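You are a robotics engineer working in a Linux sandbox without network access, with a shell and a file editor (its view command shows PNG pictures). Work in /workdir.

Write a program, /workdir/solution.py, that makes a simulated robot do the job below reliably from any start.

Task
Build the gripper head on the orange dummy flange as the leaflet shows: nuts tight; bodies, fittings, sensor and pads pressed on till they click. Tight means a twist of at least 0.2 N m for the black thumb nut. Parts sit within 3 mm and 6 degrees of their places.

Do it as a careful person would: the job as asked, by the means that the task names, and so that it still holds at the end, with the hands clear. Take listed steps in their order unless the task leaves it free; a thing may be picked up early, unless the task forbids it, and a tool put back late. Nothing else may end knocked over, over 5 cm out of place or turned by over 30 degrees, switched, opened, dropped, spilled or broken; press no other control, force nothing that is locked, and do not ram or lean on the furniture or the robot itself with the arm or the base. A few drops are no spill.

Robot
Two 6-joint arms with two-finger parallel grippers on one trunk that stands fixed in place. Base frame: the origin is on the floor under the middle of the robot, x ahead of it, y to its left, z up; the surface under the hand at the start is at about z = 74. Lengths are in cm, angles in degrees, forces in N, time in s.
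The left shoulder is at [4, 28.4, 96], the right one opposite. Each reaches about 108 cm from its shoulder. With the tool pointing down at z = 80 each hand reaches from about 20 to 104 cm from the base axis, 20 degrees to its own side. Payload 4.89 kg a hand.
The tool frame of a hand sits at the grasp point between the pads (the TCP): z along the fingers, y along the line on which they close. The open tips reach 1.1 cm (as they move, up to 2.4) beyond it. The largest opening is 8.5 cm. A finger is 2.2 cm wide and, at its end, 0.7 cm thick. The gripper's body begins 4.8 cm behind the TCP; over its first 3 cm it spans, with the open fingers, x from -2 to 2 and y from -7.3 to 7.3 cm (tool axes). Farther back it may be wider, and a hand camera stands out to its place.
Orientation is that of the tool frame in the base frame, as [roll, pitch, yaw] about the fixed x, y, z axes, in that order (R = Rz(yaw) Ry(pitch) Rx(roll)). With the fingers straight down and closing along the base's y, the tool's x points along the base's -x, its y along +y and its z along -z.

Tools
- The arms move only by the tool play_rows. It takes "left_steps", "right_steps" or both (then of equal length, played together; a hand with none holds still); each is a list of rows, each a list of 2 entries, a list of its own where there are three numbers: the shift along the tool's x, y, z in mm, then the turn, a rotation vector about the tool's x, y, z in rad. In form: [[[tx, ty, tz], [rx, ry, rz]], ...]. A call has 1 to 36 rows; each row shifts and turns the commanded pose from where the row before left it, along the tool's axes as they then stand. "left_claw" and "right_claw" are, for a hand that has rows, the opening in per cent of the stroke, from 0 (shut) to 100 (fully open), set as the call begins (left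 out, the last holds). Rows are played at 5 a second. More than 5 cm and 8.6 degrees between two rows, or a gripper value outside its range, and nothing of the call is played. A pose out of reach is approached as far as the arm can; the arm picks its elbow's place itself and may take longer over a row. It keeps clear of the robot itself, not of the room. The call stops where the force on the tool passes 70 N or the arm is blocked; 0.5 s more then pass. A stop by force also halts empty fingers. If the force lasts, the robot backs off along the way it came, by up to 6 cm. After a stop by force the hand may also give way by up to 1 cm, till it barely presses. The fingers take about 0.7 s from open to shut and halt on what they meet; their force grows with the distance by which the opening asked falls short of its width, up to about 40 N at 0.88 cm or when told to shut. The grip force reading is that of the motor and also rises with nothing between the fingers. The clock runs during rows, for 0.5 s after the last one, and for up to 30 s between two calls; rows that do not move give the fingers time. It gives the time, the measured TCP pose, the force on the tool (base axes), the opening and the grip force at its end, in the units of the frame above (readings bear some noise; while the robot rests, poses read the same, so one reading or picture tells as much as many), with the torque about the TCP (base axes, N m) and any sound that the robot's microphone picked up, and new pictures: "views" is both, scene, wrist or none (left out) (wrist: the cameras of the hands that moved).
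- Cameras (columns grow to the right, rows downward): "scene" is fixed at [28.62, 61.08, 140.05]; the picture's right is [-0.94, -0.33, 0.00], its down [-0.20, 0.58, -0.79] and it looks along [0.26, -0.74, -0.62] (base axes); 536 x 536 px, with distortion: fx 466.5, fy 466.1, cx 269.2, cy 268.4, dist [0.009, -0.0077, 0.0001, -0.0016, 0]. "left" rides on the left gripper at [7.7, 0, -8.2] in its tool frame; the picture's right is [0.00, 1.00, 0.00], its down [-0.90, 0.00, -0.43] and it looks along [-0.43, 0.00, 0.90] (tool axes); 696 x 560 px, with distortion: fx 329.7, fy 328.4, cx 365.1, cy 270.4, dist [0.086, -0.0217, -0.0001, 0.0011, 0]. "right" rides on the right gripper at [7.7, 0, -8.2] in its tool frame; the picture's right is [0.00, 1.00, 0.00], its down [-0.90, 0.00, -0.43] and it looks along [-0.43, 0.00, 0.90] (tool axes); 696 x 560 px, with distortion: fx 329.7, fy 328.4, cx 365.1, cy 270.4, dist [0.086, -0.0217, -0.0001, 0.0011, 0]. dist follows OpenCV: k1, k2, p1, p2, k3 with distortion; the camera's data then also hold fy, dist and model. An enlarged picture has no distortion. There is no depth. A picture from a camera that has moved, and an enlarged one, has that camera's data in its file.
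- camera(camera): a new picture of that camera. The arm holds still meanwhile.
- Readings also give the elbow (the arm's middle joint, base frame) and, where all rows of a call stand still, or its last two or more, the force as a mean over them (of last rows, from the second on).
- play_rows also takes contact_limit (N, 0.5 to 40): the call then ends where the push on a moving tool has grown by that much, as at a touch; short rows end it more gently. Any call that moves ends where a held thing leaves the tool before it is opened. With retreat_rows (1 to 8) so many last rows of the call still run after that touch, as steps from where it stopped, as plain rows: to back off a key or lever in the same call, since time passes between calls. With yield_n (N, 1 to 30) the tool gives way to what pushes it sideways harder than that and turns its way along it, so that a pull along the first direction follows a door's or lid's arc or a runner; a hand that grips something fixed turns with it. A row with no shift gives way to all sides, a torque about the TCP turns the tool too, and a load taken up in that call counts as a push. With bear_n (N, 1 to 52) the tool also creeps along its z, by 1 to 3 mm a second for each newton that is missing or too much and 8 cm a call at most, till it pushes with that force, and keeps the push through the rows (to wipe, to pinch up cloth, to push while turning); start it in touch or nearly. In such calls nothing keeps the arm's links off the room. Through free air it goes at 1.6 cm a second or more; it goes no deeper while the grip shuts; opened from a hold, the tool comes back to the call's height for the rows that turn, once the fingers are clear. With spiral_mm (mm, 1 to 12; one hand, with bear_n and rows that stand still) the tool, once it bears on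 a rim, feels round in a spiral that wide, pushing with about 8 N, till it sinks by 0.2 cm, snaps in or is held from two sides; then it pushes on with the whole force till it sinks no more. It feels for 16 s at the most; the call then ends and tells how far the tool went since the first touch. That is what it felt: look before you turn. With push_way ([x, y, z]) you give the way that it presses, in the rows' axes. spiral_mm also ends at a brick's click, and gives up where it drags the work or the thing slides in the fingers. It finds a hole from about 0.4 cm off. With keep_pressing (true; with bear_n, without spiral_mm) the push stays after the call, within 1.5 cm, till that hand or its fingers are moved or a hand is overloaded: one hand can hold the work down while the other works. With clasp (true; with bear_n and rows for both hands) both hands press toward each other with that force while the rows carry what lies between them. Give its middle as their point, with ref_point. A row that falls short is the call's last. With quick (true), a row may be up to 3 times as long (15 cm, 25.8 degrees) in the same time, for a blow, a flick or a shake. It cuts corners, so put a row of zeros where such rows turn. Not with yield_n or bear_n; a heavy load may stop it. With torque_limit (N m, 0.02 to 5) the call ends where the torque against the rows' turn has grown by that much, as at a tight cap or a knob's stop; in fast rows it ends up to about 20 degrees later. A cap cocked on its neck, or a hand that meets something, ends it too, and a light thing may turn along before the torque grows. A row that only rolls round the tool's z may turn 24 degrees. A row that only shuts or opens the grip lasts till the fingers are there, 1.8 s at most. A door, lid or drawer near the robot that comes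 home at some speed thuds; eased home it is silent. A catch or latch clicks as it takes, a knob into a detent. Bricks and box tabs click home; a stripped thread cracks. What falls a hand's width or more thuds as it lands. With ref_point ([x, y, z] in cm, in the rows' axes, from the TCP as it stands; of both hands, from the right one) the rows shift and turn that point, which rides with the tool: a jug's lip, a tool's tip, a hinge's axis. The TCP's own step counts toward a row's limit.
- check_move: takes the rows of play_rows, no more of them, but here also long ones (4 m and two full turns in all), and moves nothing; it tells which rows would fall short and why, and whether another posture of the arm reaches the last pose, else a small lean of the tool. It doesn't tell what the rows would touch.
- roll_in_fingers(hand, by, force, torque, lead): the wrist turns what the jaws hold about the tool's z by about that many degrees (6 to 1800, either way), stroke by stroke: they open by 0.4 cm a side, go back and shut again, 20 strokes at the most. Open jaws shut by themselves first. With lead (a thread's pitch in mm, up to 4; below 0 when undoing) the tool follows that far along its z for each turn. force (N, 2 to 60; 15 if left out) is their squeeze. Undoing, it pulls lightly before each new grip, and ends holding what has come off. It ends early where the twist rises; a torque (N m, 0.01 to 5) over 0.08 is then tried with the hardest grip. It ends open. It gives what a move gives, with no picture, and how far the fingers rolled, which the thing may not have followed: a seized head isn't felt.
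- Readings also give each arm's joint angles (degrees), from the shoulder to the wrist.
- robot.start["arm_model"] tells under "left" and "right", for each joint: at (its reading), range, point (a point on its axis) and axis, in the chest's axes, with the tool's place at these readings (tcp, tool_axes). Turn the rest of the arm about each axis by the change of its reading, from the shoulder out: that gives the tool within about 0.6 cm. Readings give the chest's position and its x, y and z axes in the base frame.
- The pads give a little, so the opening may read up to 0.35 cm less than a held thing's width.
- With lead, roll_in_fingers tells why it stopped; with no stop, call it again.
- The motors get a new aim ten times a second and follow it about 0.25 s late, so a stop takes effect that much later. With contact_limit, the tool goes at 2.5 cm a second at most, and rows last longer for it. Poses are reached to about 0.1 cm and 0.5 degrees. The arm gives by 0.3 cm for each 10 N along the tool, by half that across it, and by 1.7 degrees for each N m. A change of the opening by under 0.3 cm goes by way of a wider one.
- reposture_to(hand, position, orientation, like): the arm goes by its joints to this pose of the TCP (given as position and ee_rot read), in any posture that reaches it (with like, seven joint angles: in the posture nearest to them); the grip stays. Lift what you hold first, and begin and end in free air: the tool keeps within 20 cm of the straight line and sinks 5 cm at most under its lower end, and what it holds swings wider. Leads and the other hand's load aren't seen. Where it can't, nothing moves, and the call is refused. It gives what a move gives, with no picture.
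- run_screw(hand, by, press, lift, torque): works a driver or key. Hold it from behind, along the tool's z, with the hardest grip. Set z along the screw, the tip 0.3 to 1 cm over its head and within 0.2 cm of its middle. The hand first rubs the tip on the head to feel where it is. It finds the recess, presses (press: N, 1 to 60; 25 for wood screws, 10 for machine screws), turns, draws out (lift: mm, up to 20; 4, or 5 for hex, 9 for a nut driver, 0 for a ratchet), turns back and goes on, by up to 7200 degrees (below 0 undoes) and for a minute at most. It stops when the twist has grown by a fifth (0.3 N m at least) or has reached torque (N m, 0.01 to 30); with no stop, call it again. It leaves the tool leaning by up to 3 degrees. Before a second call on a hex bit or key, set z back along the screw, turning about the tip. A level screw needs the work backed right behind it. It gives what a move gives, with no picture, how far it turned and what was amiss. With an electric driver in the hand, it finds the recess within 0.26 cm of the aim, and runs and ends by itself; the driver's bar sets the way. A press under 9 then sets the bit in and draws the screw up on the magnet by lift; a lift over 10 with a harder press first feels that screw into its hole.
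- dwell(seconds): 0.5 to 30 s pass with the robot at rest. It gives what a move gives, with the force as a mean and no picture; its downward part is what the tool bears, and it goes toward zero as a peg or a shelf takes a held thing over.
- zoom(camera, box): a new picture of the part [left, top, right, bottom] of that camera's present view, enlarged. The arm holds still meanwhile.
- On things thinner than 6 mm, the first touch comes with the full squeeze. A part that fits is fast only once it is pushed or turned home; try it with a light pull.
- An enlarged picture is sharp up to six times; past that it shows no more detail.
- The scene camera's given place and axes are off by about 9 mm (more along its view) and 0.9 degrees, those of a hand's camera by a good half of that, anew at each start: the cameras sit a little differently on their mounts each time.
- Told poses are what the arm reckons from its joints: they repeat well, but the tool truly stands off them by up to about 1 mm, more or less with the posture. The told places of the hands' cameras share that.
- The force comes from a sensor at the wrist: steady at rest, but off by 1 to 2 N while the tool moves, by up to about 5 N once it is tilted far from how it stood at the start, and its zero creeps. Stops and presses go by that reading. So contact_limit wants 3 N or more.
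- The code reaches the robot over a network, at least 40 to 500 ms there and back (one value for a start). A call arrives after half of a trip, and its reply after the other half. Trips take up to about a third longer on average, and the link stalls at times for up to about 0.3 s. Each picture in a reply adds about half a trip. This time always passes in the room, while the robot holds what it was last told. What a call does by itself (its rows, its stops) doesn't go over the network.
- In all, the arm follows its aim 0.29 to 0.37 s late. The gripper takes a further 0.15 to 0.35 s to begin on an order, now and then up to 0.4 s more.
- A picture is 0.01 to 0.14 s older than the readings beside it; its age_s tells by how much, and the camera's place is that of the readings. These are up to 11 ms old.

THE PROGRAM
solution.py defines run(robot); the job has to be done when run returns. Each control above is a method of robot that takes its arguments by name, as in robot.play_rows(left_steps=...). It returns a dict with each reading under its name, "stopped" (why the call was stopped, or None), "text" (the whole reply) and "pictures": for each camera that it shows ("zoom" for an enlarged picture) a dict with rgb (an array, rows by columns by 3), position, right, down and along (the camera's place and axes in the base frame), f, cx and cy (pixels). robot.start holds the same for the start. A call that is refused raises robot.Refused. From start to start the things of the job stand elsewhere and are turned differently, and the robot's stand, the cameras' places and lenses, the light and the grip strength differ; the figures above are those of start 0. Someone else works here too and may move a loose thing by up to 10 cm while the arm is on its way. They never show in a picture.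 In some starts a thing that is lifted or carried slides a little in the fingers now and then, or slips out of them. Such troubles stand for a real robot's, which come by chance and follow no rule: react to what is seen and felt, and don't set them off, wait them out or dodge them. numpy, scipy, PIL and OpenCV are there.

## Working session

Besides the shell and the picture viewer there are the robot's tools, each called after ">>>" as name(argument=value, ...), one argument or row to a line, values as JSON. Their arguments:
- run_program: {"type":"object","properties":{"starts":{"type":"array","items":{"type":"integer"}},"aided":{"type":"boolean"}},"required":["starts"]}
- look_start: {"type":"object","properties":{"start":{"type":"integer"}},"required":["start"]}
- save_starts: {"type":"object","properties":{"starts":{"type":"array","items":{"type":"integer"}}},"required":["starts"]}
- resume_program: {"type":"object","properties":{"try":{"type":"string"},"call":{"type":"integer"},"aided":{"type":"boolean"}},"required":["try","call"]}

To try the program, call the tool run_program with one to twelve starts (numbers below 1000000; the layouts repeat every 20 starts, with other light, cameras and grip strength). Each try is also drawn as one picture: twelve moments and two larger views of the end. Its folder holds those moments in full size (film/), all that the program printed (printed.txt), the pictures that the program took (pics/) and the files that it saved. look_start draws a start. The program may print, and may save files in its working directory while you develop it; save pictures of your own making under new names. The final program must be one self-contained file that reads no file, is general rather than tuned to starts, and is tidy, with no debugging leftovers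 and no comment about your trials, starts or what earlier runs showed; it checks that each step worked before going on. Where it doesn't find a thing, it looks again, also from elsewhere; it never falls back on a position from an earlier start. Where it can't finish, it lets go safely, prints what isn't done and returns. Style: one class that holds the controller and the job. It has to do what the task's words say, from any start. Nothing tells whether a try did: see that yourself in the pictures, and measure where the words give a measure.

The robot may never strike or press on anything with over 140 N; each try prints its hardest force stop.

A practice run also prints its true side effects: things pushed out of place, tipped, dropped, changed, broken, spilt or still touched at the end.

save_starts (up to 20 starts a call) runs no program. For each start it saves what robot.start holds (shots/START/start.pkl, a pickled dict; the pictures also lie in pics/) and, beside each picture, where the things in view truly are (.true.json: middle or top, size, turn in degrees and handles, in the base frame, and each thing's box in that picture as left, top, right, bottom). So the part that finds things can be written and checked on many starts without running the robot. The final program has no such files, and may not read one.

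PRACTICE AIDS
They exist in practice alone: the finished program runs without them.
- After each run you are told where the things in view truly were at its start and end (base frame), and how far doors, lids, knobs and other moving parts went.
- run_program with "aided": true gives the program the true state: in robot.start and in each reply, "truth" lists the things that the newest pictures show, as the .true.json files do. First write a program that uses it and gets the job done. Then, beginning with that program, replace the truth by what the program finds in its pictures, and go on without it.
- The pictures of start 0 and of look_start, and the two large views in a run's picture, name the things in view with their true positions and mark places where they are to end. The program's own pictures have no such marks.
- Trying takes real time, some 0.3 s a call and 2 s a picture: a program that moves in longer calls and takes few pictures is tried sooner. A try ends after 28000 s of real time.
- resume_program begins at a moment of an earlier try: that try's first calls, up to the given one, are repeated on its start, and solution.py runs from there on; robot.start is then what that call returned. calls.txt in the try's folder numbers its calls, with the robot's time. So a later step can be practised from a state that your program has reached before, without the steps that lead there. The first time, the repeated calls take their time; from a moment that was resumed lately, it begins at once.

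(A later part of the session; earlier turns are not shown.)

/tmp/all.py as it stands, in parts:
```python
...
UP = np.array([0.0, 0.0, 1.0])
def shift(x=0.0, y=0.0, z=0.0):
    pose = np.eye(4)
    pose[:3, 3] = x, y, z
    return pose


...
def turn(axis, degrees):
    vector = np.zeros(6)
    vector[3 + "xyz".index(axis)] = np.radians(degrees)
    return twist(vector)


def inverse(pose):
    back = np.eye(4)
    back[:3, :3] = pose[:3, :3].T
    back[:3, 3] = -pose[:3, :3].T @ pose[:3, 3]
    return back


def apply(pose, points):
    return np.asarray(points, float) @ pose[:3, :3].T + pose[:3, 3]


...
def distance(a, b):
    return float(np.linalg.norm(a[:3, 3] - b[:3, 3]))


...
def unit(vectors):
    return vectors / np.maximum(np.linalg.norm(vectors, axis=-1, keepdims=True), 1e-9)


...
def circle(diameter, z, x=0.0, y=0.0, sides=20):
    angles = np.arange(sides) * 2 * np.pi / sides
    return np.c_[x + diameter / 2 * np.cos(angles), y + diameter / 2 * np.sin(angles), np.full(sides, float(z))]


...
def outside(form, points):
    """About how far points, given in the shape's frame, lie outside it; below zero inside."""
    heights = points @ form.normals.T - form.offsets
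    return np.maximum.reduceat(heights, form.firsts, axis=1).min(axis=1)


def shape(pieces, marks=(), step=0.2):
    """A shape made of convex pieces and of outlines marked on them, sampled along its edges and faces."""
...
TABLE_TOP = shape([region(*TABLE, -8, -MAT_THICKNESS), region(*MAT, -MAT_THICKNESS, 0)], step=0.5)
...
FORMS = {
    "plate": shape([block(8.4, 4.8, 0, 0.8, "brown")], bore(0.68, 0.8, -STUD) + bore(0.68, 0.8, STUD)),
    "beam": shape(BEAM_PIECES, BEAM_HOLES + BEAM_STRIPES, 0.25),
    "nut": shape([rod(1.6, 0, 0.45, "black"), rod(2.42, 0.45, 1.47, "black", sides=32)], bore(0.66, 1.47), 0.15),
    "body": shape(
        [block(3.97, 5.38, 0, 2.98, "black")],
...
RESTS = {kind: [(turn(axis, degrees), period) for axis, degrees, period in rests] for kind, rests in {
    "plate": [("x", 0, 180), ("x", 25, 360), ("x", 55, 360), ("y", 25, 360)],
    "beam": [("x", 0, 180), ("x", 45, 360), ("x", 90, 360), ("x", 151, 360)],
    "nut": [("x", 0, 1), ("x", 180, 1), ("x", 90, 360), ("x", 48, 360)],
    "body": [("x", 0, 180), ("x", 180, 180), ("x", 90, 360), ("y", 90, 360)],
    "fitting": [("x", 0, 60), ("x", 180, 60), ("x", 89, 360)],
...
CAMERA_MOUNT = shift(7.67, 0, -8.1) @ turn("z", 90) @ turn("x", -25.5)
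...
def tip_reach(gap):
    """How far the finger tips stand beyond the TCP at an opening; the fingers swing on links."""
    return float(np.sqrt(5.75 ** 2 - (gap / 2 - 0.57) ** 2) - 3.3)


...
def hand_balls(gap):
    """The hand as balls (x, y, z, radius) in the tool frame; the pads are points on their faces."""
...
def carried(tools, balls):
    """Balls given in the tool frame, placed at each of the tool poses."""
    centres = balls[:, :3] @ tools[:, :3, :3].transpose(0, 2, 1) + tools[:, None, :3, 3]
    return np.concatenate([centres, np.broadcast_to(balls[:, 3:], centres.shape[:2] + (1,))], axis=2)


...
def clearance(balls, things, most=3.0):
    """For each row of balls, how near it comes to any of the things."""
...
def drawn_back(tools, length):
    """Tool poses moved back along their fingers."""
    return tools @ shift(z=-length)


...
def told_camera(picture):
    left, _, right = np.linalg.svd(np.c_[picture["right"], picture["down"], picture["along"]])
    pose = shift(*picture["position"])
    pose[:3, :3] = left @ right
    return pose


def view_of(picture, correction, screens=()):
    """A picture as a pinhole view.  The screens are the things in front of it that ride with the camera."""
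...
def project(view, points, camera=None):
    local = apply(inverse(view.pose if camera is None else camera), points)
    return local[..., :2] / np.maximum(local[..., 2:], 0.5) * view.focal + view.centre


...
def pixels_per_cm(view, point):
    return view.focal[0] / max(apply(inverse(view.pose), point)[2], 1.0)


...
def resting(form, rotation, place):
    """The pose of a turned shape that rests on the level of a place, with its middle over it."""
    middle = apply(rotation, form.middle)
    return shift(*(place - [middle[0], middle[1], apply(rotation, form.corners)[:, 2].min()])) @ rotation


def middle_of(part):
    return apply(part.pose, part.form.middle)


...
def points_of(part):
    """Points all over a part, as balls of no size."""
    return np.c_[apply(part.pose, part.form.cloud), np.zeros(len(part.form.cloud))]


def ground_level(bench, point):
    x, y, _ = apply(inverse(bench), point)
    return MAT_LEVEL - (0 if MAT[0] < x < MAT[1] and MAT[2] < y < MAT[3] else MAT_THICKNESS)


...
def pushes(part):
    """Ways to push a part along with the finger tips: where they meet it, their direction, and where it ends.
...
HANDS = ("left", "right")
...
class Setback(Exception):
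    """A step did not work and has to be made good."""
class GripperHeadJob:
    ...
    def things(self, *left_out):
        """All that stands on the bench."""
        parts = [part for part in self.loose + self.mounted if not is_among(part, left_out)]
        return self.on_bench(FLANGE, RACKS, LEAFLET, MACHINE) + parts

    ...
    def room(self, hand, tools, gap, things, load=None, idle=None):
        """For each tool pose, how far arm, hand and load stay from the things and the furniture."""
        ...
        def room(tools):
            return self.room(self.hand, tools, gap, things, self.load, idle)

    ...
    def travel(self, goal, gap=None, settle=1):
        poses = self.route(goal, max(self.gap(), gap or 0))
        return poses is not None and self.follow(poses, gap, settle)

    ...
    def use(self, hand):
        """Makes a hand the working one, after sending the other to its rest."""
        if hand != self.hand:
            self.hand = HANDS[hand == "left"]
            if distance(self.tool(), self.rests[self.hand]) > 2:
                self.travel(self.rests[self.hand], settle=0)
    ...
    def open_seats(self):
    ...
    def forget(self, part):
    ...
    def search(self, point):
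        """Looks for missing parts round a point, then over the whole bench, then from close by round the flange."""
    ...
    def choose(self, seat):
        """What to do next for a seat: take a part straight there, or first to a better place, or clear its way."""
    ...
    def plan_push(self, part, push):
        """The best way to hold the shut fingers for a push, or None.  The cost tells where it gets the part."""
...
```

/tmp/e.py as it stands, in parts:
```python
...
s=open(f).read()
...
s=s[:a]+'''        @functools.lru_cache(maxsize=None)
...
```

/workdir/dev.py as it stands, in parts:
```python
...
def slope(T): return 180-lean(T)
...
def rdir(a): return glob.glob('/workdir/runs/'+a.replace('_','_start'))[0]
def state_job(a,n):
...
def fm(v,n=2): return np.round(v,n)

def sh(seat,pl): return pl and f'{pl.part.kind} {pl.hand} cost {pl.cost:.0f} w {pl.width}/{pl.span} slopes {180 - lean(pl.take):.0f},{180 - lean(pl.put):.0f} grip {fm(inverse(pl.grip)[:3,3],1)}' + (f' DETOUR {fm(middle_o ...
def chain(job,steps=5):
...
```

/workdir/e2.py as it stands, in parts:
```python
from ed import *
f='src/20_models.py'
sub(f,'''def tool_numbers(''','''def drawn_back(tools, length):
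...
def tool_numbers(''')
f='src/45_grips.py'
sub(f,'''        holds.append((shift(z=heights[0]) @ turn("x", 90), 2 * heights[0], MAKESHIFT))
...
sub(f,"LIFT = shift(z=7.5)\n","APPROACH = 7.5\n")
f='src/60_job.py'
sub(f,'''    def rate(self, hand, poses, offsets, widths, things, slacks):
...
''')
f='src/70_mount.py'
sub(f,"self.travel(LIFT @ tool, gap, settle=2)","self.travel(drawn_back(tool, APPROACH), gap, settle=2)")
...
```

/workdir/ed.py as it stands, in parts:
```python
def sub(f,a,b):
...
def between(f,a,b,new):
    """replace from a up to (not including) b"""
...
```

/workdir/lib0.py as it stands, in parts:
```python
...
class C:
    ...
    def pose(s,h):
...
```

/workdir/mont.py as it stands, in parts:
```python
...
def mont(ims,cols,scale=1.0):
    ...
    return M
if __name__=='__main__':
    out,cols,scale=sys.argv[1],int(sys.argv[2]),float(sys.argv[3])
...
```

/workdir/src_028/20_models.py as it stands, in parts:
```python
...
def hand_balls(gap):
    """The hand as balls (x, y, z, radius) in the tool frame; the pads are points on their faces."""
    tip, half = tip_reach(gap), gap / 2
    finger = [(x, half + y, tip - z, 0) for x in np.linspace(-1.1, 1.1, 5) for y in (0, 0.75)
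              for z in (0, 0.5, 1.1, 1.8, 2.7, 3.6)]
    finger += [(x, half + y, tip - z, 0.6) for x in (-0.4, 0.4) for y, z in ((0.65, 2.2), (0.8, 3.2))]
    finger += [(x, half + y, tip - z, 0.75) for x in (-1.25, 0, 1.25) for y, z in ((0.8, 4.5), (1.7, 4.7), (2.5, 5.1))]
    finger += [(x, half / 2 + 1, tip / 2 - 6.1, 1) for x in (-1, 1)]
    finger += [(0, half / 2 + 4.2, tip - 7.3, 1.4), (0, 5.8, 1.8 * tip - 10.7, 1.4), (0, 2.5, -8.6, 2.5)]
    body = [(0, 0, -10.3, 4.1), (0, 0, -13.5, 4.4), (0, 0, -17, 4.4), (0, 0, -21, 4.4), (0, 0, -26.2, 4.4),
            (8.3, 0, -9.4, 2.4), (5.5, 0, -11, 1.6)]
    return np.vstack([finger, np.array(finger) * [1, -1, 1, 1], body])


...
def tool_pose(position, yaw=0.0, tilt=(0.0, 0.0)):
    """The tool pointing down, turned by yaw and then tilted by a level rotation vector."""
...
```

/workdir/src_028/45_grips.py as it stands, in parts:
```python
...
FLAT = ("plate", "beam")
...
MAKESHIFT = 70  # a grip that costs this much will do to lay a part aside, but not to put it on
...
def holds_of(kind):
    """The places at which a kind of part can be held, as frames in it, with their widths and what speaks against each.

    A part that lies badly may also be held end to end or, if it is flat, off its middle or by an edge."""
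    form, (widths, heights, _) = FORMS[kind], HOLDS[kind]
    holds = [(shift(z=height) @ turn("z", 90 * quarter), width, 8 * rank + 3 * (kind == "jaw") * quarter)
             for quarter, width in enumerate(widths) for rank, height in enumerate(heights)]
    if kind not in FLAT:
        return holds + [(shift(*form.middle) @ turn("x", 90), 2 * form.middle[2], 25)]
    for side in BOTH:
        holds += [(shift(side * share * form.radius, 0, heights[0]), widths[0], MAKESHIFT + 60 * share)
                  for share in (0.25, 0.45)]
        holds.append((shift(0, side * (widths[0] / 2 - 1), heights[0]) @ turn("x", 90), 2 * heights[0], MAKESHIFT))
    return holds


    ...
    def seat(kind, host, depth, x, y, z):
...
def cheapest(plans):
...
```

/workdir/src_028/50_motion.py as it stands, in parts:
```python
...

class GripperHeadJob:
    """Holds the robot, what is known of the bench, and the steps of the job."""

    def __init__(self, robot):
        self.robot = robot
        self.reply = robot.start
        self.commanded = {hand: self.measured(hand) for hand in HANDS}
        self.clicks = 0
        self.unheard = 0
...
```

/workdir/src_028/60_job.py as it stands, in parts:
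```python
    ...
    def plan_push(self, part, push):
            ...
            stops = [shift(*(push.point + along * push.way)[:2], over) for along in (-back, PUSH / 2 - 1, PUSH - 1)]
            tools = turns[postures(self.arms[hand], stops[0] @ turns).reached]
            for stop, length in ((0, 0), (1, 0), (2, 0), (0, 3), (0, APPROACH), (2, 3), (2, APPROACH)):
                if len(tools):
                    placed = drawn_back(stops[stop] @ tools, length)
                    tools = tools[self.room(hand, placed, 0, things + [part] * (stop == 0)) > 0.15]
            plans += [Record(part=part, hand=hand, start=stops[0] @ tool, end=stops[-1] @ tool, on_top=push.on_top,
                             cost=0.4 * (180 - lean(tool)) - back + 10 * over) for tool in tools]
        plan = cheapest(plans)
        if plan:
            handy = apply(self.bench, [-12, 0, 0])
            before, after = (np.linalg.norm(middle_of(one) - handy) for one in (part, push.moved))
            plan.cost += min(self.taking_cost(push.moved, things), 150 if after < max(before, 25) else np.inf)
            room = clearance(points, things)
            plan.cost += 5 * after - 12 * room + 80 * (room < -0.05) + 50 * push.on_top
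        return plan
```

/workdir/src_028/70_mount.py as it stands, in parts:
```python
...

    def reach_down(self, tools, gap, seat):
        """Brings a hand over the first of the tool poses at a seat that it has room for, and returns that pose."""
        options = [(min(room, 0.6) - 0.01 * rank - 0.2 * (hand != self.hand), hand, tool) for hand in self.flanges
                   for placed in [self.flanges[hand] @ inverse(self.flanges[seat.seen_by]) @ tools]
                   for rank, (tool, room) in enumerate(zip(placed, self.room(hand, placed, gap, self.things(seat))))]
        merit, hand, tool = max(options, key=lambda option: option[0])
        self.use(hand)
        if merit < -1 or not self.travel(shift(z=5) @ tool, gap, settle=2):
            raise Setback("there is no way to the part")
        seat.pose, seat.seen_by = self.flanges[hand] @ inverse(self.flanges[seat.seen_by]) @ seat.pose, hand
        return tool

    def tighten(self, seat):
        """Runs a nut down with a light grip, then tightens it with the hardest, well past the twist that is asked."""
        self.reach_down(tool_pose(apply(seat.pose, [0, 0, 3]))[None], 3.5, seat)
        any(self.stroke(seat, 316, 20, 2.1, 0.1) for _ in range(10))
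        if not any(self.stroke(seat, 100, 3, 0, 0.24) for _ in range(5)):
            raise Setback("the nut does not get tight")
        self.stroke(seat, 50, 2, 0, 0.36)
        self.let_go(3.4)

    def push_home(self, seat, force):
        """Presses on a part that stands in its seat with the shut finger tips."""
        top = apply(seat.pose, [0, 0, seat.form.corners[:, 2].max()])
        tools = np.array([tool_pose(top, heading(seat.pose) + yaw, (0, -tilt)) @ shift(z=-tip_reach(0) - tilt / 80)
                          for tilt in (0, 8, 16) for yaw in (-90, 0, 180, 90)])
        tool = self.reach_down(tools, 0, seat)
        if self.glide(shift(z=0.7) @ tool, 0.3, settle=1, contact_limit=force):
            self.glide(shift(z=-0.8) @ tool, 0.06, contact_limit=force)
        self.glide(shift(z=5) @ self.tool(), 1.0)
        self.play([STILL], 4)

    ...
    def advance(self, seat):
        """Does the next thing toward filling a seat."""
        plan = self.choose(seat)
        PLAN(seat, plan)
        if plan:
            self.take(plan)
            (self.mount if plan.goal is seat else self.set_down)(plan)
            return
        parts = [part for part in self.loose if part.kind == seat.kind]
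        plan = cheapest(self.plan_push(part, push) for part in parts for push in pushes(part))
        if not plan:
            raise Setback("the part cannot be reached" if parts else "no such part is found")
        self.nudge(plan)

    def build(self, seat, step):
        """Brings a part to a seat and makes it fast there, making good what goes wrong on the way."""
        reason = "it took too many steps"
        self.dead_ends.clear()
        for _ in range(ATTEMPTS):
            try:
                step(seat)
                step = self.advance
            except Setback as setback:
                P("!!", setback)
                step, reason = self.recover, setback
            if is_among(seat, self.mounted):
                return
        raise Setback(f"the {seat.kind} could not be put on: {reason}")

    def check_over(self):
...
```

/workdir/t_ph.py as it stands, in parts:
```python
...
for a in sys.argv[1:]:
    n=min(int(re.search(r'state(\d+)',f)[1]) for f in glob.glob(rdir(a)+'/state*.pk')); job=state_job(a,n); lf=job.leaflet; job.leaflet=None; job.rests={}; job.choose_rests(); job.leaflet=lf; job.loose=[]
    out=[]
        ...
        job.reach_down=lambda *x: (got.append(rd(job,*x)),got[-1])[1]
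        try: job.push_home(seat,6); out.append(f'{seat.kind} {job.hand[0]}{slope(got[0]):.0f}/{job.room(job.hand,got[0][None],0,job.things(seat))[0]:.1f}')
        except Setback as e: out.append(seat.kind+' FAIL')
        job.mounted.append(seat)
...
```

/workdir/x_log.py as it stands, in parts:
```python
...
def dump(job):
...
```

View /workdir/v/a.png

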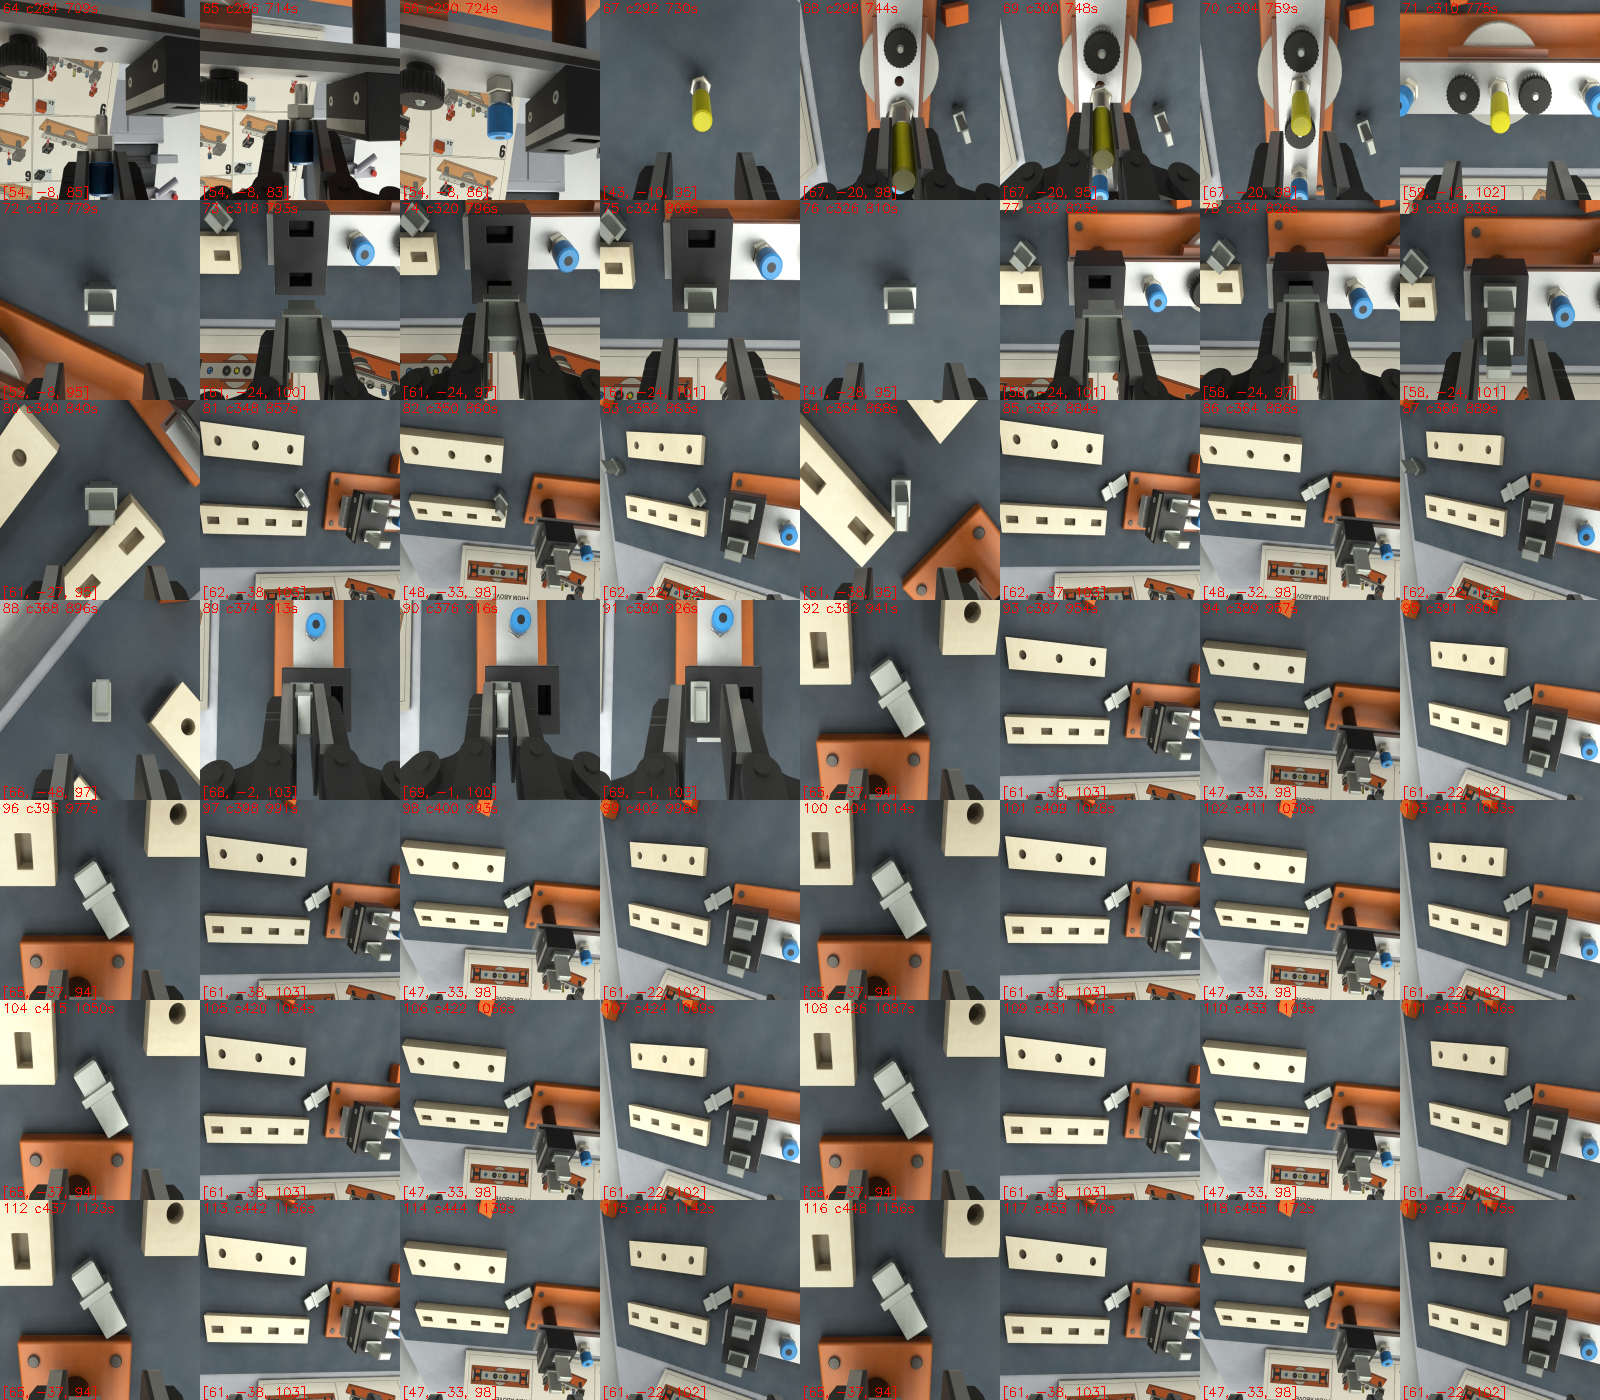

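```bash
cd /workdir; cat > t_213.py <<'E'
from dev import *
job=state_job('023_153',464); seat=job.open_seats()[0]
job.loose=[p for p in job.loose if p.kind!='jaw']
part=Record(kind='jaw',form=FORMS['jaw'],pose=resting(FORMS['jaw'],turn('z',-148)@turn('x',95.7),np.array([65.2,-29.9,74.2]))); job.loose.append(part)
print(part.pose[:3,2],middle_of(part),clearance(points_of(part),job.things(part)))
chain(job)
pls=sorted([p for p in (job.plan_push(part,q) for q in pushes(part)) if p],key=lambda p:p.cost)
for p in pls[:6]: print(round(p.cost) if p.cost<1e9 else 'inf',p.on_top,p.hand,round(slope(p.start)),fm(apply(p.start,[0,0,tip_reach(0)])-job.bench[:3,3],1),fm((p.end-p.start)[:2,3],1),fm([job.room(p.hand,drawn_back(p.start[None],l),0,job.things())[0] for l in (0,.5,1,1.5,2,3,4,5,6,7.5)],2))
E
OMP_NUM_THREADS=1 python t_213.py; sed -n '380,396p' runs/028_start213/calls.txt | tr '\n' ';'
```

```text
[-0.527  0.844 -0.099] [ 65.2   -29.9    74.811] 0.1500098014942619
     push (233, array([ 65.2, -29.9,  78.2]), array([ 65.2, -32.9,  78.2]), 0) 15s
233 True right 0 [ -1.8 -17.9   1.5] [ 0. -3.] [0.19 0.59 0.88 0.89 0.89 0.89 1.35 0.96 1.57 2.24]
260 False left 40 [  1.3 -19.7   1.8] [-3.6  2.1] [0.2  0.38 0.64 0.88 0.63 1.07 0.45 2.68 3.   3.  ]
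263 False right 28 [  0.8 -17.9   1.6] [-4.2  0. ] [0.17 0.17 0.52 0.87 1.32 1.96 2.25 2.86 3.   3.  ]
286 False right 40 [ -1.8 -13.9   1.9] [ 0.  -4.8] [0.18 0.35 0.49 0.72 0.61 0.56 1.06 1.23 1.55 2.36]
310 True right 0 [ -1.8 -17.9   1.5] [-3.  0.] [0.19 0.59 0.88 0.89 0.89 0.89 1.35 0.96 1.57 2.24]
311 True right 15 [ -1.8 -17.9   1.8] [-2.6  1.5] [0.23 0.64 0.77 0.89 1.02 1.33 1.66 2.04 2.16 2.27]
380 925.7 s zoom;381 940.9 s play_rows;382 941.0 s zoom;383 942.5 s play_rows;384 946.5 s play_rows;385 950.5 s play_rows;386 954.4 s play_rows;387 954.5 s zoom;388 956.9 s play_rows;389 957.0 s zoom;390 959.6 s play_rows;391 959.8 s zoom;392 976.9 s play_rows;393 977.0 s zoom;394 978.8 s play_rows;395 982.8 s play_rows;396 986.8 s play_rows;
```

```bash
cd /workdir; cat > solution.py <<'E'
def run(robot):
    r = robot.start
    print(r['right_position'], r['right_ee_rot'], r['right_finger_gap'])
    r = robot.play_rows(right_steps=[[[0, 0, 5], [0, 0, 0]]] * 15, contact_limit=5, views='both')
    print(r['stopped'], r['right_position'], r['right_wrist_force'], r['right_ft_torque'])
E
```

```text
(no output)
```

>>> resume_program(
  try="028_start213",
  call=383,
  aided=true,
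)

```text
start 213: the program ran to its end; ended at 946 s after 1 calls; force stops 0; side effects: gh jaw2 is still touched; picture: runs/029_start213/film.png
truly, at the start (base frame, cm): brown adapter plate middle [49.2, 27.1, 74.6], turned -18.0 degrees; gripper beam middle [53.6, -10.8, 75.3], turned -90.0 degrees; steel jaw middle [66.4, -32.3, 76.5], turned -136.0 degrees; steel jaw middle [59.4, -5.5, 76.5], turned -67.0 degrees; steel jaw middle [48.0, -26.1, 76.5], turned 102.0 degrees; steel jaw middle [64.2, -49.7, 76.5], turned 44.0 degrees; black thumb nut middle [65.8, 16.0, 74.9], turned 164.0 degrees; black gripper body middle [46.8, -5.3, 75.7], turned -73.0 degrees; blue air fitting middle [49.4, -39.0, 76.1], turned 5.0 degrees; orange finger pad middle [55.2, -50.7, 75.3], turned -41.0 degrees; orange finger pad middle [54.2, -35.1, 75.3], turned 162.0 degrees; black thumb nut middle [72.9, -7.8, 74.9], turned -20.0 degrees; black gripper body middle [54.7, 15.2, 75.7], turned -31.0 degrees; blue air fitting middle [56.6, -43.5, 75.0], turned -90.0 degrees; orange finger pad middle [61.1, -15.8, 75.3], turned 10.0 degrees; orange finger pad middle [45.7, -15.8, 75.3], turned 97.0 degrees
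truly, at the end (base frame, cm): brown adapter plate middle [67.0, -12.1, 79.2], turned 90.0 degrees; gripper beam middle [67.0, -12.0, 80.7], turned -90.0 degrees; steel jaw middle [65.2, -29.9, 74.8], turned -148.0 degrees; steel jaw middle [68.6, -24.2, 84.9], turned -90.0 degrees; steel jaw middle [65.4, -24.2, 84.9], turned 90.0 degrees; steel jaw middle [68.7, 0.1, 84.9], turned 90.0 degrees; black thumb nut middle [67.0, -14.8, 81.7], turned 130.0 degrees; black gripper body middle [67.0, -24.2, 82.5], turned -90.0 degrees; blue air fitting middle [67.0, -19.4, 81.9], turned 85.0 degrees; orange finger pad middle [55.2, -50.7, 75.3], turned -41.0 degrees; orange finger pad middle [54.2, -35.1, 75.3], turned 162.0 degrees; black thumb nut middle [67.0, -9.2, 81.7], turned -26.0 degrees; black gripper body middle [67.0, 0.2, 82.5], turned -90.0 degrees; blue air fitting middle [67.0, -4.6, 81.9], turned 59.0 degrees; orange finger pad middle [61.1, -15.8, 75.3], turned 10.0 degrees; orange finger pad middle [45.7, -15.8, 75.3], turned 97.0 degrees
[65.13, -29.76, 85.7] [179.9, -0.2, -90.1] 0.0
stopped in row 15 (right hand): the force on the tool changed by as much as was asked; the commanded pose now lies on the row's line, as far along as the tool got [65.16, -29.78, 78.88] [-0.4, 0.4, 1.9] [0.03, -0.06, 0.01]
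```

```bash
cd /workdir; cp final_028.py solution.py; ls runs/029_start213/pics
```

```text
437_right.json
437_right.png
437_scene.json
437_scene.png
```

```bash
cd /workdir; python -c "
import cv2
a=cv2.imread('runs/029_start213/pics/437_scene.png')[90:330,130:370]; a=cv2.resize(a,None,fx=3.5,fy=3.5,interpolation=2); cv2.imwrite('v/a.png',(255*(a/255)**.7).astype('uint8'))"
```

```text
(no output)
```

View /workdir/v/a.png

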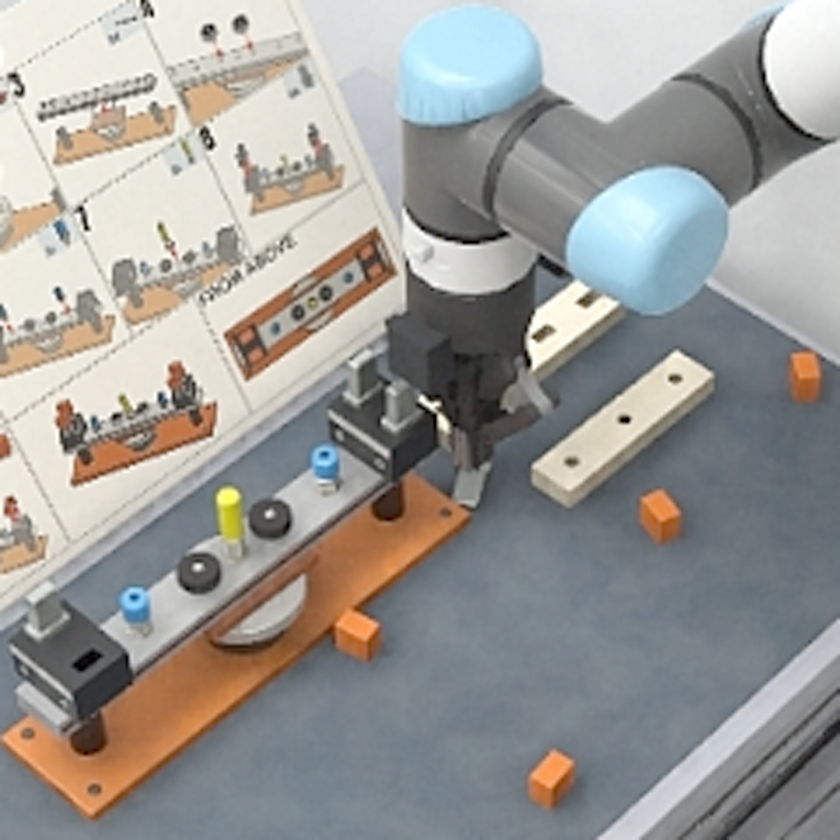

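```bash
cd /workdir; ls runs/028_start213/film runs/029_start213/film; cat runs/029_start213/pics/437_right.json; echo; cat > t_box.py <<'E'
from dev import *
j=json.load(open('runs/029_start213/pics/437_scene.json')); j['rgb']=cv2.imread('runs/029_start213/pics/437_scene.png')[...,::-1]; print({k:v for k,v in j.items() if k!='rgb'})
v=view_of(j,np.eye(4)); T=shift(65.16,-29.78,78.88)@turn('z',-90)@turn('x',180)
im=cv2.resize(j['rgb'][...,::-1],None,fx=6,fy=6,interpolation=2); im=(255*(im/255)**.6).astype('uint8')
for b in carried(T[None],hand_balls(0))[0]:
    c=(project(v,b[:3])+.5)*6; cv2.circle(im,tuple(c.astype(int).tolist()),int(6*b[3]*pixels_per_cm(v,b[:3]))+1,(0,0,255),1)
a=im[120*6:250*6,210*6:320*6]
fs=[f'runs/028_start216/film/{f}' for f in sorted(os.listdir('runs/028_start216/film'))]
b=cv2.imread(fs[2]); s=b.shape[0]/536; b=cv2.resize(b[int(120*s):int(300*s),int(150*s):int(302*s)],a.shape[1::-1],interpolation=2); b=(255*(b/255)**.6).astype('uint8')
cv2.imwrite('v/a.png',np.hstack([a,b]))
E
python t_box.py
```

```text
runs/028_start213/film:
00_0s.png
01_53s.png
02_117s.png
03_193s.png
04_304s.png
05_473s.png
06_655s.png
07_860s.png
08_1069s.png
09_1340s.png
10_1664s.png
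11_2048s.png

runs/029_start213/film:
00_0s.png
01_38s.png
02_66s.png
03_117s.png
04_169s.png
05_241s.png
06_304s.png
07_424s.png
08_588s.png
09_772s.png
10_860s.png
11_946s.png
{"position": [65.15, -37.4, 86.96], "right": [-1.0, 0.0028, 0.0024], "down": [0.0036, 0.902, 0.4318], "along": [-0.001, 0.4318, -0.902], "f": 329.7, "cx": 365.1, "cy": 270.4, "fy": 328.4, "dist": [0.086, -0.0217, -0.0001, 0.0011, 0], "model": "radial", "age_s": 0.042}
{'position': [-7.05, 46.42, 189.37], 'right': [-0.7388, -0.6739, 0.0], 'down': [-0.5181, 0.568, -0.6395], 'along': [0.431, -0.4725, -0.7688], 'f': 709.1, 'cx': 269.2, 'cy': 268.4, 'fy': 708.4, 'dist': [0.009, -0.0077, 0.0001, -0.0016, 0], 'model': 'radial', 'age_s': 0.099}
```

View /workdir/v/a.png

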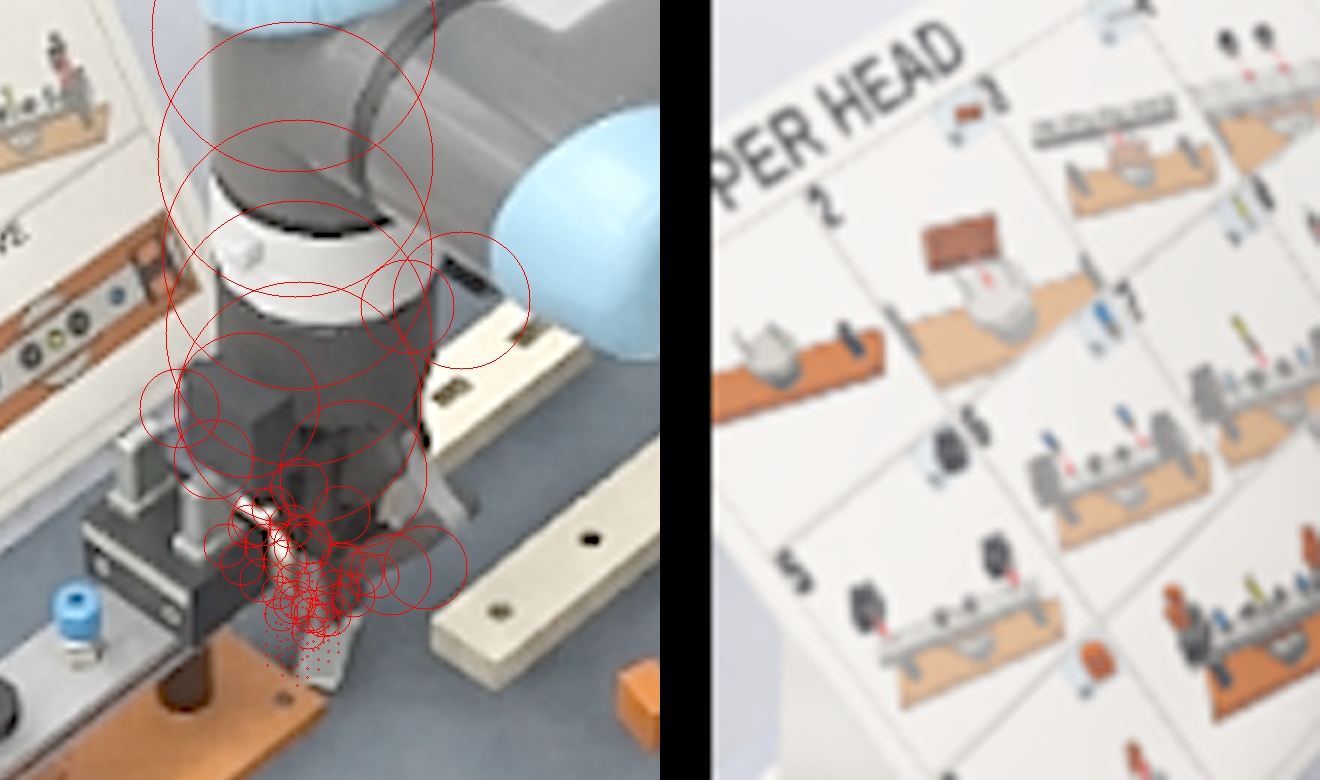

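```bash
cd /workdir; cat > t_box.py <<'E'
from dev import *
ims=[]
for d in sorted(glob.glob('runs/02[08]_start*'))+sorted(glob.glob('runs/01[5-9]_start*')):
    try: j=json.load(open(d+'/pics/000_scene.json'))
    except Exception: continue
    j['rgb']=cv2.imread(d+'/pics/000_scene.png')[...,::-1]; v=view_of(j,np.eye(4))
    for h in HANDS:
        T=told_camera(json.load(open(d+f'/pics/000_{h}.json')))@inverse(CAMERA_MOUNT); p=apply(T,[0,0,-9]); c=project(v,p); sc=pixels_per_cm(v,p)
        side=abs(unit(p-j['position'])@T[:3,1]); loc=apply(inverse(T),j['position'])
        if min(c)>8*sc and max(c)<536-8*sc and (p-j['position'])@j['along']>0:
            k=260/(26*sc); M=np.array([[k,0,130-k*c[0]],[0,k,130-k*c[1]]]); im=cv2.warpAffine(np.ascontiguousarray(j['rgb'][...,::-1]),M,(260,260),flags=2); im=(255*(im/255)**.6).astype('uint8')
            for q in itertools.product((-7,-3.7),(-1.8,1.8),(-11.5,-8.1)): cv2.circle(im,tuple((M@np.r_[project(v,apply(T,q)),1]).astype(int).tolist()),1,(0,0,255),-1)
            cv2.putText(im,d[14:]+h[0],(3,14),0,.5,(0,0,255),1); ims.append((-side,len(ims),im))
ims.sort(); cv2.imwrite('v/a.png',mont([i[2] for i in ims[:18]],6))
E
python t_box.py
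```

```text
(no output)
```

View /workdir/v/a.png

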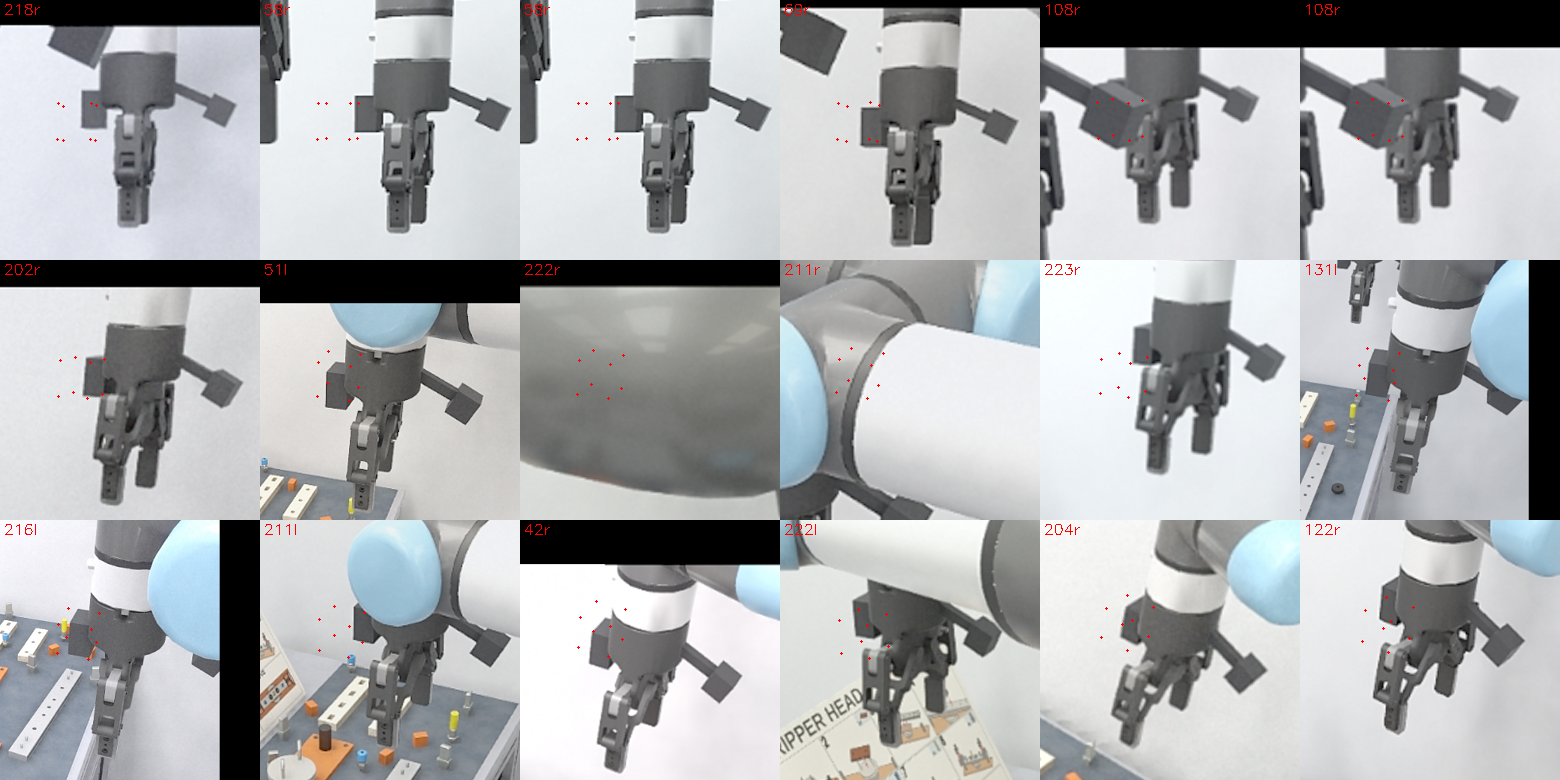

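```bash
cd /workdir; python - <<'E'
from ed import *
sub('src/20_models.py','''    body = [(0, 0, -10.3, 4.1)''','''    box = [(-4.3, y, z, 1.45) for y in (-0.9, 0.9) for z in (-9, -10.8)]
    body = [(0, 0, -10.3, 4.1)''')
sub('src/20_models.py','[1, -1, 1, 1], body])','[1, -1, 1, 1], box, body])')
sub('src/45_grips.py','''    A part that lies badly may also be held end to end or, if it is flat, off its middle or by an edge."""
''','''    A part that lies badly may also be held end to end, by a collar or, if it is flat, off its middle or by an edge."""
''')
sub('src/45_grips.py','''    if kind not in FLAT:
        return holds +''','''    if kind == "jaw":
        holds += [(shift(z=1.64) @ turn("z", yaw), width, MAKESHIFT) for yaw, width in ((0, 1.29), (90, 2.19))]
    if kind not in FLAT:
        return holds +''')
sub('src/60_job.py','''        plan = cheapest(plans)
        if plan:
            handy''','''        for plan, failed in itertools.product(plans, self.failed_grips):
            plan.cost += 60 * (distance(plan.start, failed) < 1.5)
        plan = cheapest(plans)
        if plan:
            handy''')
between('src/70_mount.py','    def reach_down(','    def tighten(','''    def reach_down(self, tools, gap, seat):
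        """Brings a hand over the first of the tool poses at a seat that it has room for.  Returns that pose or None."""
        options = []
        for hand, flange in self.flanges.items():
            change = flange @ inverse(self.flanges[seat.seen_by])
            rooms = [self.room(hand, shift(z=z) @ change @ tools, gap, self.things(seat)) for z in (0, 5)]
            options += [(0.01 * rank + 0.2 * (hand != self.hand) - min(room, 0.6), hand, change, tools[rank])
                        for rank, room in enumerate(np.minimum(*rooms)) if room > -0.8]
        for _, hand, change, tool in sorted(options, key=lambda option: option[0]):
            self.use(hand)
            if self.travel(shift(z=5) @ change @ tool, gap, settle=2):
                seat.pose, seat.seen_by = change @ seat.pose, hand
                return change @ tool
        return None

''')
sub('src/70_mount.py','''        self.reach_down(tool_pose(apply(seat.pose, [0, 0, 3]))[None], 3.5, seat)
''','''        if self.reach_down(tool_pose(apply(seat.pose, [0, 0, 3]))[None], 3.5, seat) is None:
            raise Setback("there is no way to the nut")
''')
sub('src/70_mount.py','for tilt in (0, 8, 16) for yaw','for tilt in (0, 8, 16, 24) for yaw')
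sub('src/70_mount.py','''        tool = self.reach_down(tools, 0, seat)
''','''        tool = self.reach_down(tools, 0, seat)
        if tool is None:
            return
''')
sub('src/70_mount.py','''"""Presses on a part that stands in its seat with the shut finger tips."""''','''"""Presses on a part that stands in its seat with the shut finger tips, if they can get there."""''')
E
grep -n "ATTEMPTS" src/*.py; sed -i "s/try: job.push_home(seat,6); out/try: job.push_home(seat,6); assert got[0] is not None; out/; s/except Setback as e/except AssertionError as e/" t_ph.py
export OMP_NUM_THREADS=1; python t_213.py > o1.txt & python t_ph.py 019_136 > o2.txt; wait; cat o1.txt o2.txt
```

```text
src/50_motion.py:8:ATTEMPTS = 30
src/70_mount.py:339:        for _ in range(ATTEMPTS):
[-0.527  0.844 -0.099] [ 65.2   -29.9    74.811] 0.1500098014942619
     jaw right cost 205 w 2.19/2.19 slopes 9,9 grip [0.  2.2 1.1] DETOUR [56. -6. 75.] lean 96 13s
     jaw right cost 87 w 1.6/1.6 slopes 51,45 grip [-0.  -2.2  4.4] 1s
239 True right 15 [ -1.8 -17.9   1.8] [ 0. -3.] [0.27 0.64 0.77 0.89 1.02 1.33 1.66 2.04 2.16 2.27]
260 False left 40 [  1.3 -19.7   1.8] [-3.6  2.1] [0.2  0.49 0.79 1.   0.63 1.07 0.45 2.68 3.   3.  ]
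263 False right 28 [  0.8 -17.9   1.6] [-4.2  0. ] [0.17 0.17 0.52 0.87 1.32 1.96 2.25 2.86 3.   3.  ]
286 False right 40 [ -1.8 -13.9   1.9] [ 0.  -4.8] [0.18 0.35 0.49 0.72 0.61 0.56 1.06 1.23 1.55 2.36]
311 True right 15 [ -1.8 -17.9   1.8] [-2.6  1.5] [0.27 0.64 0.77 0.89 1.02 1.33 1.66 2.04 2.16 2.27]
316 True right 15 [ -1.8 -17.9   1.8] [-3.  0.] [0.27 0.64 0.77 0.89 1.02 1.33 1.66 2.04 2.16 2.27]
019_136 [ 87. -12.] plate r0/0.7 | beam r0/1.0 | nut r24/0.1 | nut r24/0.1 | body r0/2.1 | body r8/2.0 | fitting r0/1.6 | fitting r0/1.6 | sensor r0/3.0 | jaw r0/3.0 | jaw r0/1.4 | jaw r16/3.0 | jaw r8/1.5 | pad r8/0.5 | pad r8/0.5 | pad r16/0.5 | pad r8/0.5
```

```bash
cd /workdir; python - <<'E'
from ed import *
sub('src/50_motion.py','''class GripperHeadJob:''','''class Impasse(Setback):
    """With what is known of the bench, there is no step to try."""


class GripperHeadJob:''')
sub('src/70_mount.py','raise Setback("the part cannot be reached" if','raise Impasse("the part cannot be reached" if')
sub('src/70_mount.py','''        reason = "it took too many steps"
''','''        reason, impasses = "it took too many steps", 0
''')
sub('src/70_mount.py','''                step, reason = self.recover, setback
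''','''                step, reason = self.recover, setback
                impasses += isinstance(setback, Impasse)
                if impasses > 3:
                    break
''')
E
python - <<'E' > /tmp/lay.txt
import glob
runs={}
for d in sorted(glob.glob('/workdir/runs/0[12]*_start*')):
    if glob.glob(d+'/state*.pk') and 15<=int(d.split('/')[-1][:3])<=23: runs[int(d.split('start')[1])%20]=d.split('/')[-1].replace('_start','_')
print(' '.join(runs[k] for k in range(0,20,2))); print(' '.join(runs[k] for k in range(1,20,2)))
E
export OMP_NUM_THREADS=1; python t_all.py $(sed -n 1p /tmp/lay.txt) > o1.txt & python t_all.py $(sed -n 2p /tmp/lay.txt) > o2.txt; wait; cat o1.txt o2.txt | sed 's/\[\[50, 40, 124\], \[50, -40, 124\]\]//'
```

```text
023_120 [ 62. -12.] [[50, 40], [50, -40]] 62 
023_142 [ 47. -12.] [[50, 40], [50, -40]] 29 
018_64 [ 67. -22.] [[50, 40], [50, -40]] 46 
017_106 [ 62. -12.] [[50, 40], [50, -40]] 72 
017_108 [ 62. -22.] [[50, 40], [50, -40]] 65 fitting r92/10,0 DET|pad r116/0,0 DET|pad r87/60,30
015_50 [ 77. -12.] [[50, 40], [50, -40]] 44 sensor r143/16,17 DET|sensor r75/61,30|pad r86/15,15
021_152 [ 57. -22.] [[50, 40], [50, -40]] 43 
019_134 [ 47. -12.] [[50, 40], [50, -40]] 42 
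019_136 [ 87. -12.] [[50, 40], [50, -40]] 26 
021_158 [ 77. -17.] [[50, 40], [50, -40]] 27 
018_61 [ 72. -12.] [[50, 40], [50, -40]] 64 
018_63 [ 67. -12.] [[50, 40], [50, -40]] 29 plate NONE
019_125 [ 72. -12.] [[50, 40], [50, -40]] 66 pad r67/30,30
019_127 [ 72. -17.] [[50, 40], [50, -40]] 44 
018_69 [ 72. -12.] [[50, 40], [50, -40]] 62 jaw r98/45,45|pad r60/15,15
019_131 [ 87. -12.] [[50, 40], [50, -40]] 50 jaw r39/15,15 DET|jaw r36/0,0 DET|pad r62/15,15
023_153 [ 67. -12.] [[50, 40], [50, -40]] 50 sensor r25/15,15 DET|fitting l77/46,45
021_155 [ 62. -12.] [[50, 40], [50, -40]] 49 
021_137 [ 67. -22.] [[50, 40], [50, -40]] 28 
023_159 [ 62. -17.] [[50, 40], [50, -40]] 25 pad r155/10,0 DET
```

```bash
cd /workdir; cat > t_mc4.py <<'E'
from dev import *
rng=np.random.default_rng(int(sys.argv[1])); t0=time.time(); runs=open('/tmp/lay.txt').read().split(); bad=[]; total=0; stats=Counter()
def setup(a,k,j):
    n=min(int(re.search(r'state(\d+)',f)[1]) for f in glob.glob(rdir(a)+'/state*.pk')); job=state_job(a,n); job.rests={h:tool_pose([50,40*s,124]) for h,s in zip(HANDS,(1,-1))}; job.commanded=dict(job.rests)
    job.mounted=job.seats[:k+1][:-1]; kind=job.seats[k].kind; later={s.kind for s in job.seats[k+1:]}-{kind}
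    ps=[p for p in job.loose if p.kind==kind]; part=ps[j%len(ps)]; job.loose=[p for p in job.loose if p.kind in later]+[part]; job.gets_hemmed_in=lambda p:False
    return job,part
def solve(job,part):
    seat=job.open_seats()[0]; out=[]
    for i in range(7):
        pl=job.choose(seat)
        if pl and pl.goal is seat: return out+[f'ok{pl.cost:.0f}']
        if pl:
            out.append(('det' if pl.part is part else 'clear')+f'{pl.cost:.0f}'+'a'*int(pl.span!=pl.width)); job.forget(pl.part); job.loose.append(pl.goal)
            if pl.part is part: part=pl.goal
            continue
        pls=[]
        for p in pushes(part):
            q=job.plan_push(part,p)
            if q: q.push=p; pls.append(q)
        pl=cheapest(pls)
        if not pl: return out+['NONE']
        out.append(f'{"drag" if pl.on_top else "push"}{slope(pl.start):.0f}'); part.pose=pl.push.moved.pose; job.failed_grips.append(pl.start)
    return out
if __name__=='__main__' and len(sys.argv)>2:
  while time.time()-t0<float(sys.argv[2]):
    a=runs[rng.integers(20)]; k=rng.choice([3,3,5,7,7,8,12,12,12,12,12,16,16,16]); j=rng.integers(4); job,part=setup(a,k,j); m=middle_of(part)
    for _ in range(30):
        rests=RESTS[part.kind][:3 if part.kind=='nut' else 9]; p=np.r_[m[:2]+rng.normal(0,3,2),0]; p[2]=ground_level(job.bench,p)
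        part.pose=resting(part.form,turn('z',rng.uniform(0,360))@rests[rng.integers(1,len(rests))][0],p)
        if clearance(points_of(part),job.things(part))>0 and -outside(TABLE_TOP, apply(inverse(job.bench), [p]) * [1, 1, 0] - 4 * UP)[0]>.5: break
    else: continue
    pose=part.pose; out=solve(job,part); total+=1; stats[re.sub(r'\d','',' '.join(out))]+=1
    if not out[-1].startswith('ok'): bad.append((a,k,j,pose)); print(a,part.kind,job.bench[:2,3].round(),fm(p-job.bench[:3,3],0)[:2],fm(pose[:3,2],1),out,flush=True)
  print(total,len(bad),dict(stats)); pickle.dump(bad,open(f'/tmp/bad{sys.argv[1]}.pk','wb'))
E
export OMP_NUM_THREADS=1; timeout 570 python t_mc4.py 1 450 > o1.txt & timeout 570 python t_mc4.py 2 450 > o2.txt; wait; cat o1.txt o2.txt
```

```text
56 0 {'det ok': 36, 'ok': 20}
019_131 jaw [ 87. -12.] [  8. -11.] [ 0.6 -0.8 -0.1] ['drag15', 'push15', 'drag15', 'drag15', 'drag15', 'drag15', 'drag15']
46 1 {'det ok': 29, 'ok': 13, 'drag push drag drag drag drag drag': 1, 'push det ok': 1, 'deta ok': 1, 'det det ok': 1}
```

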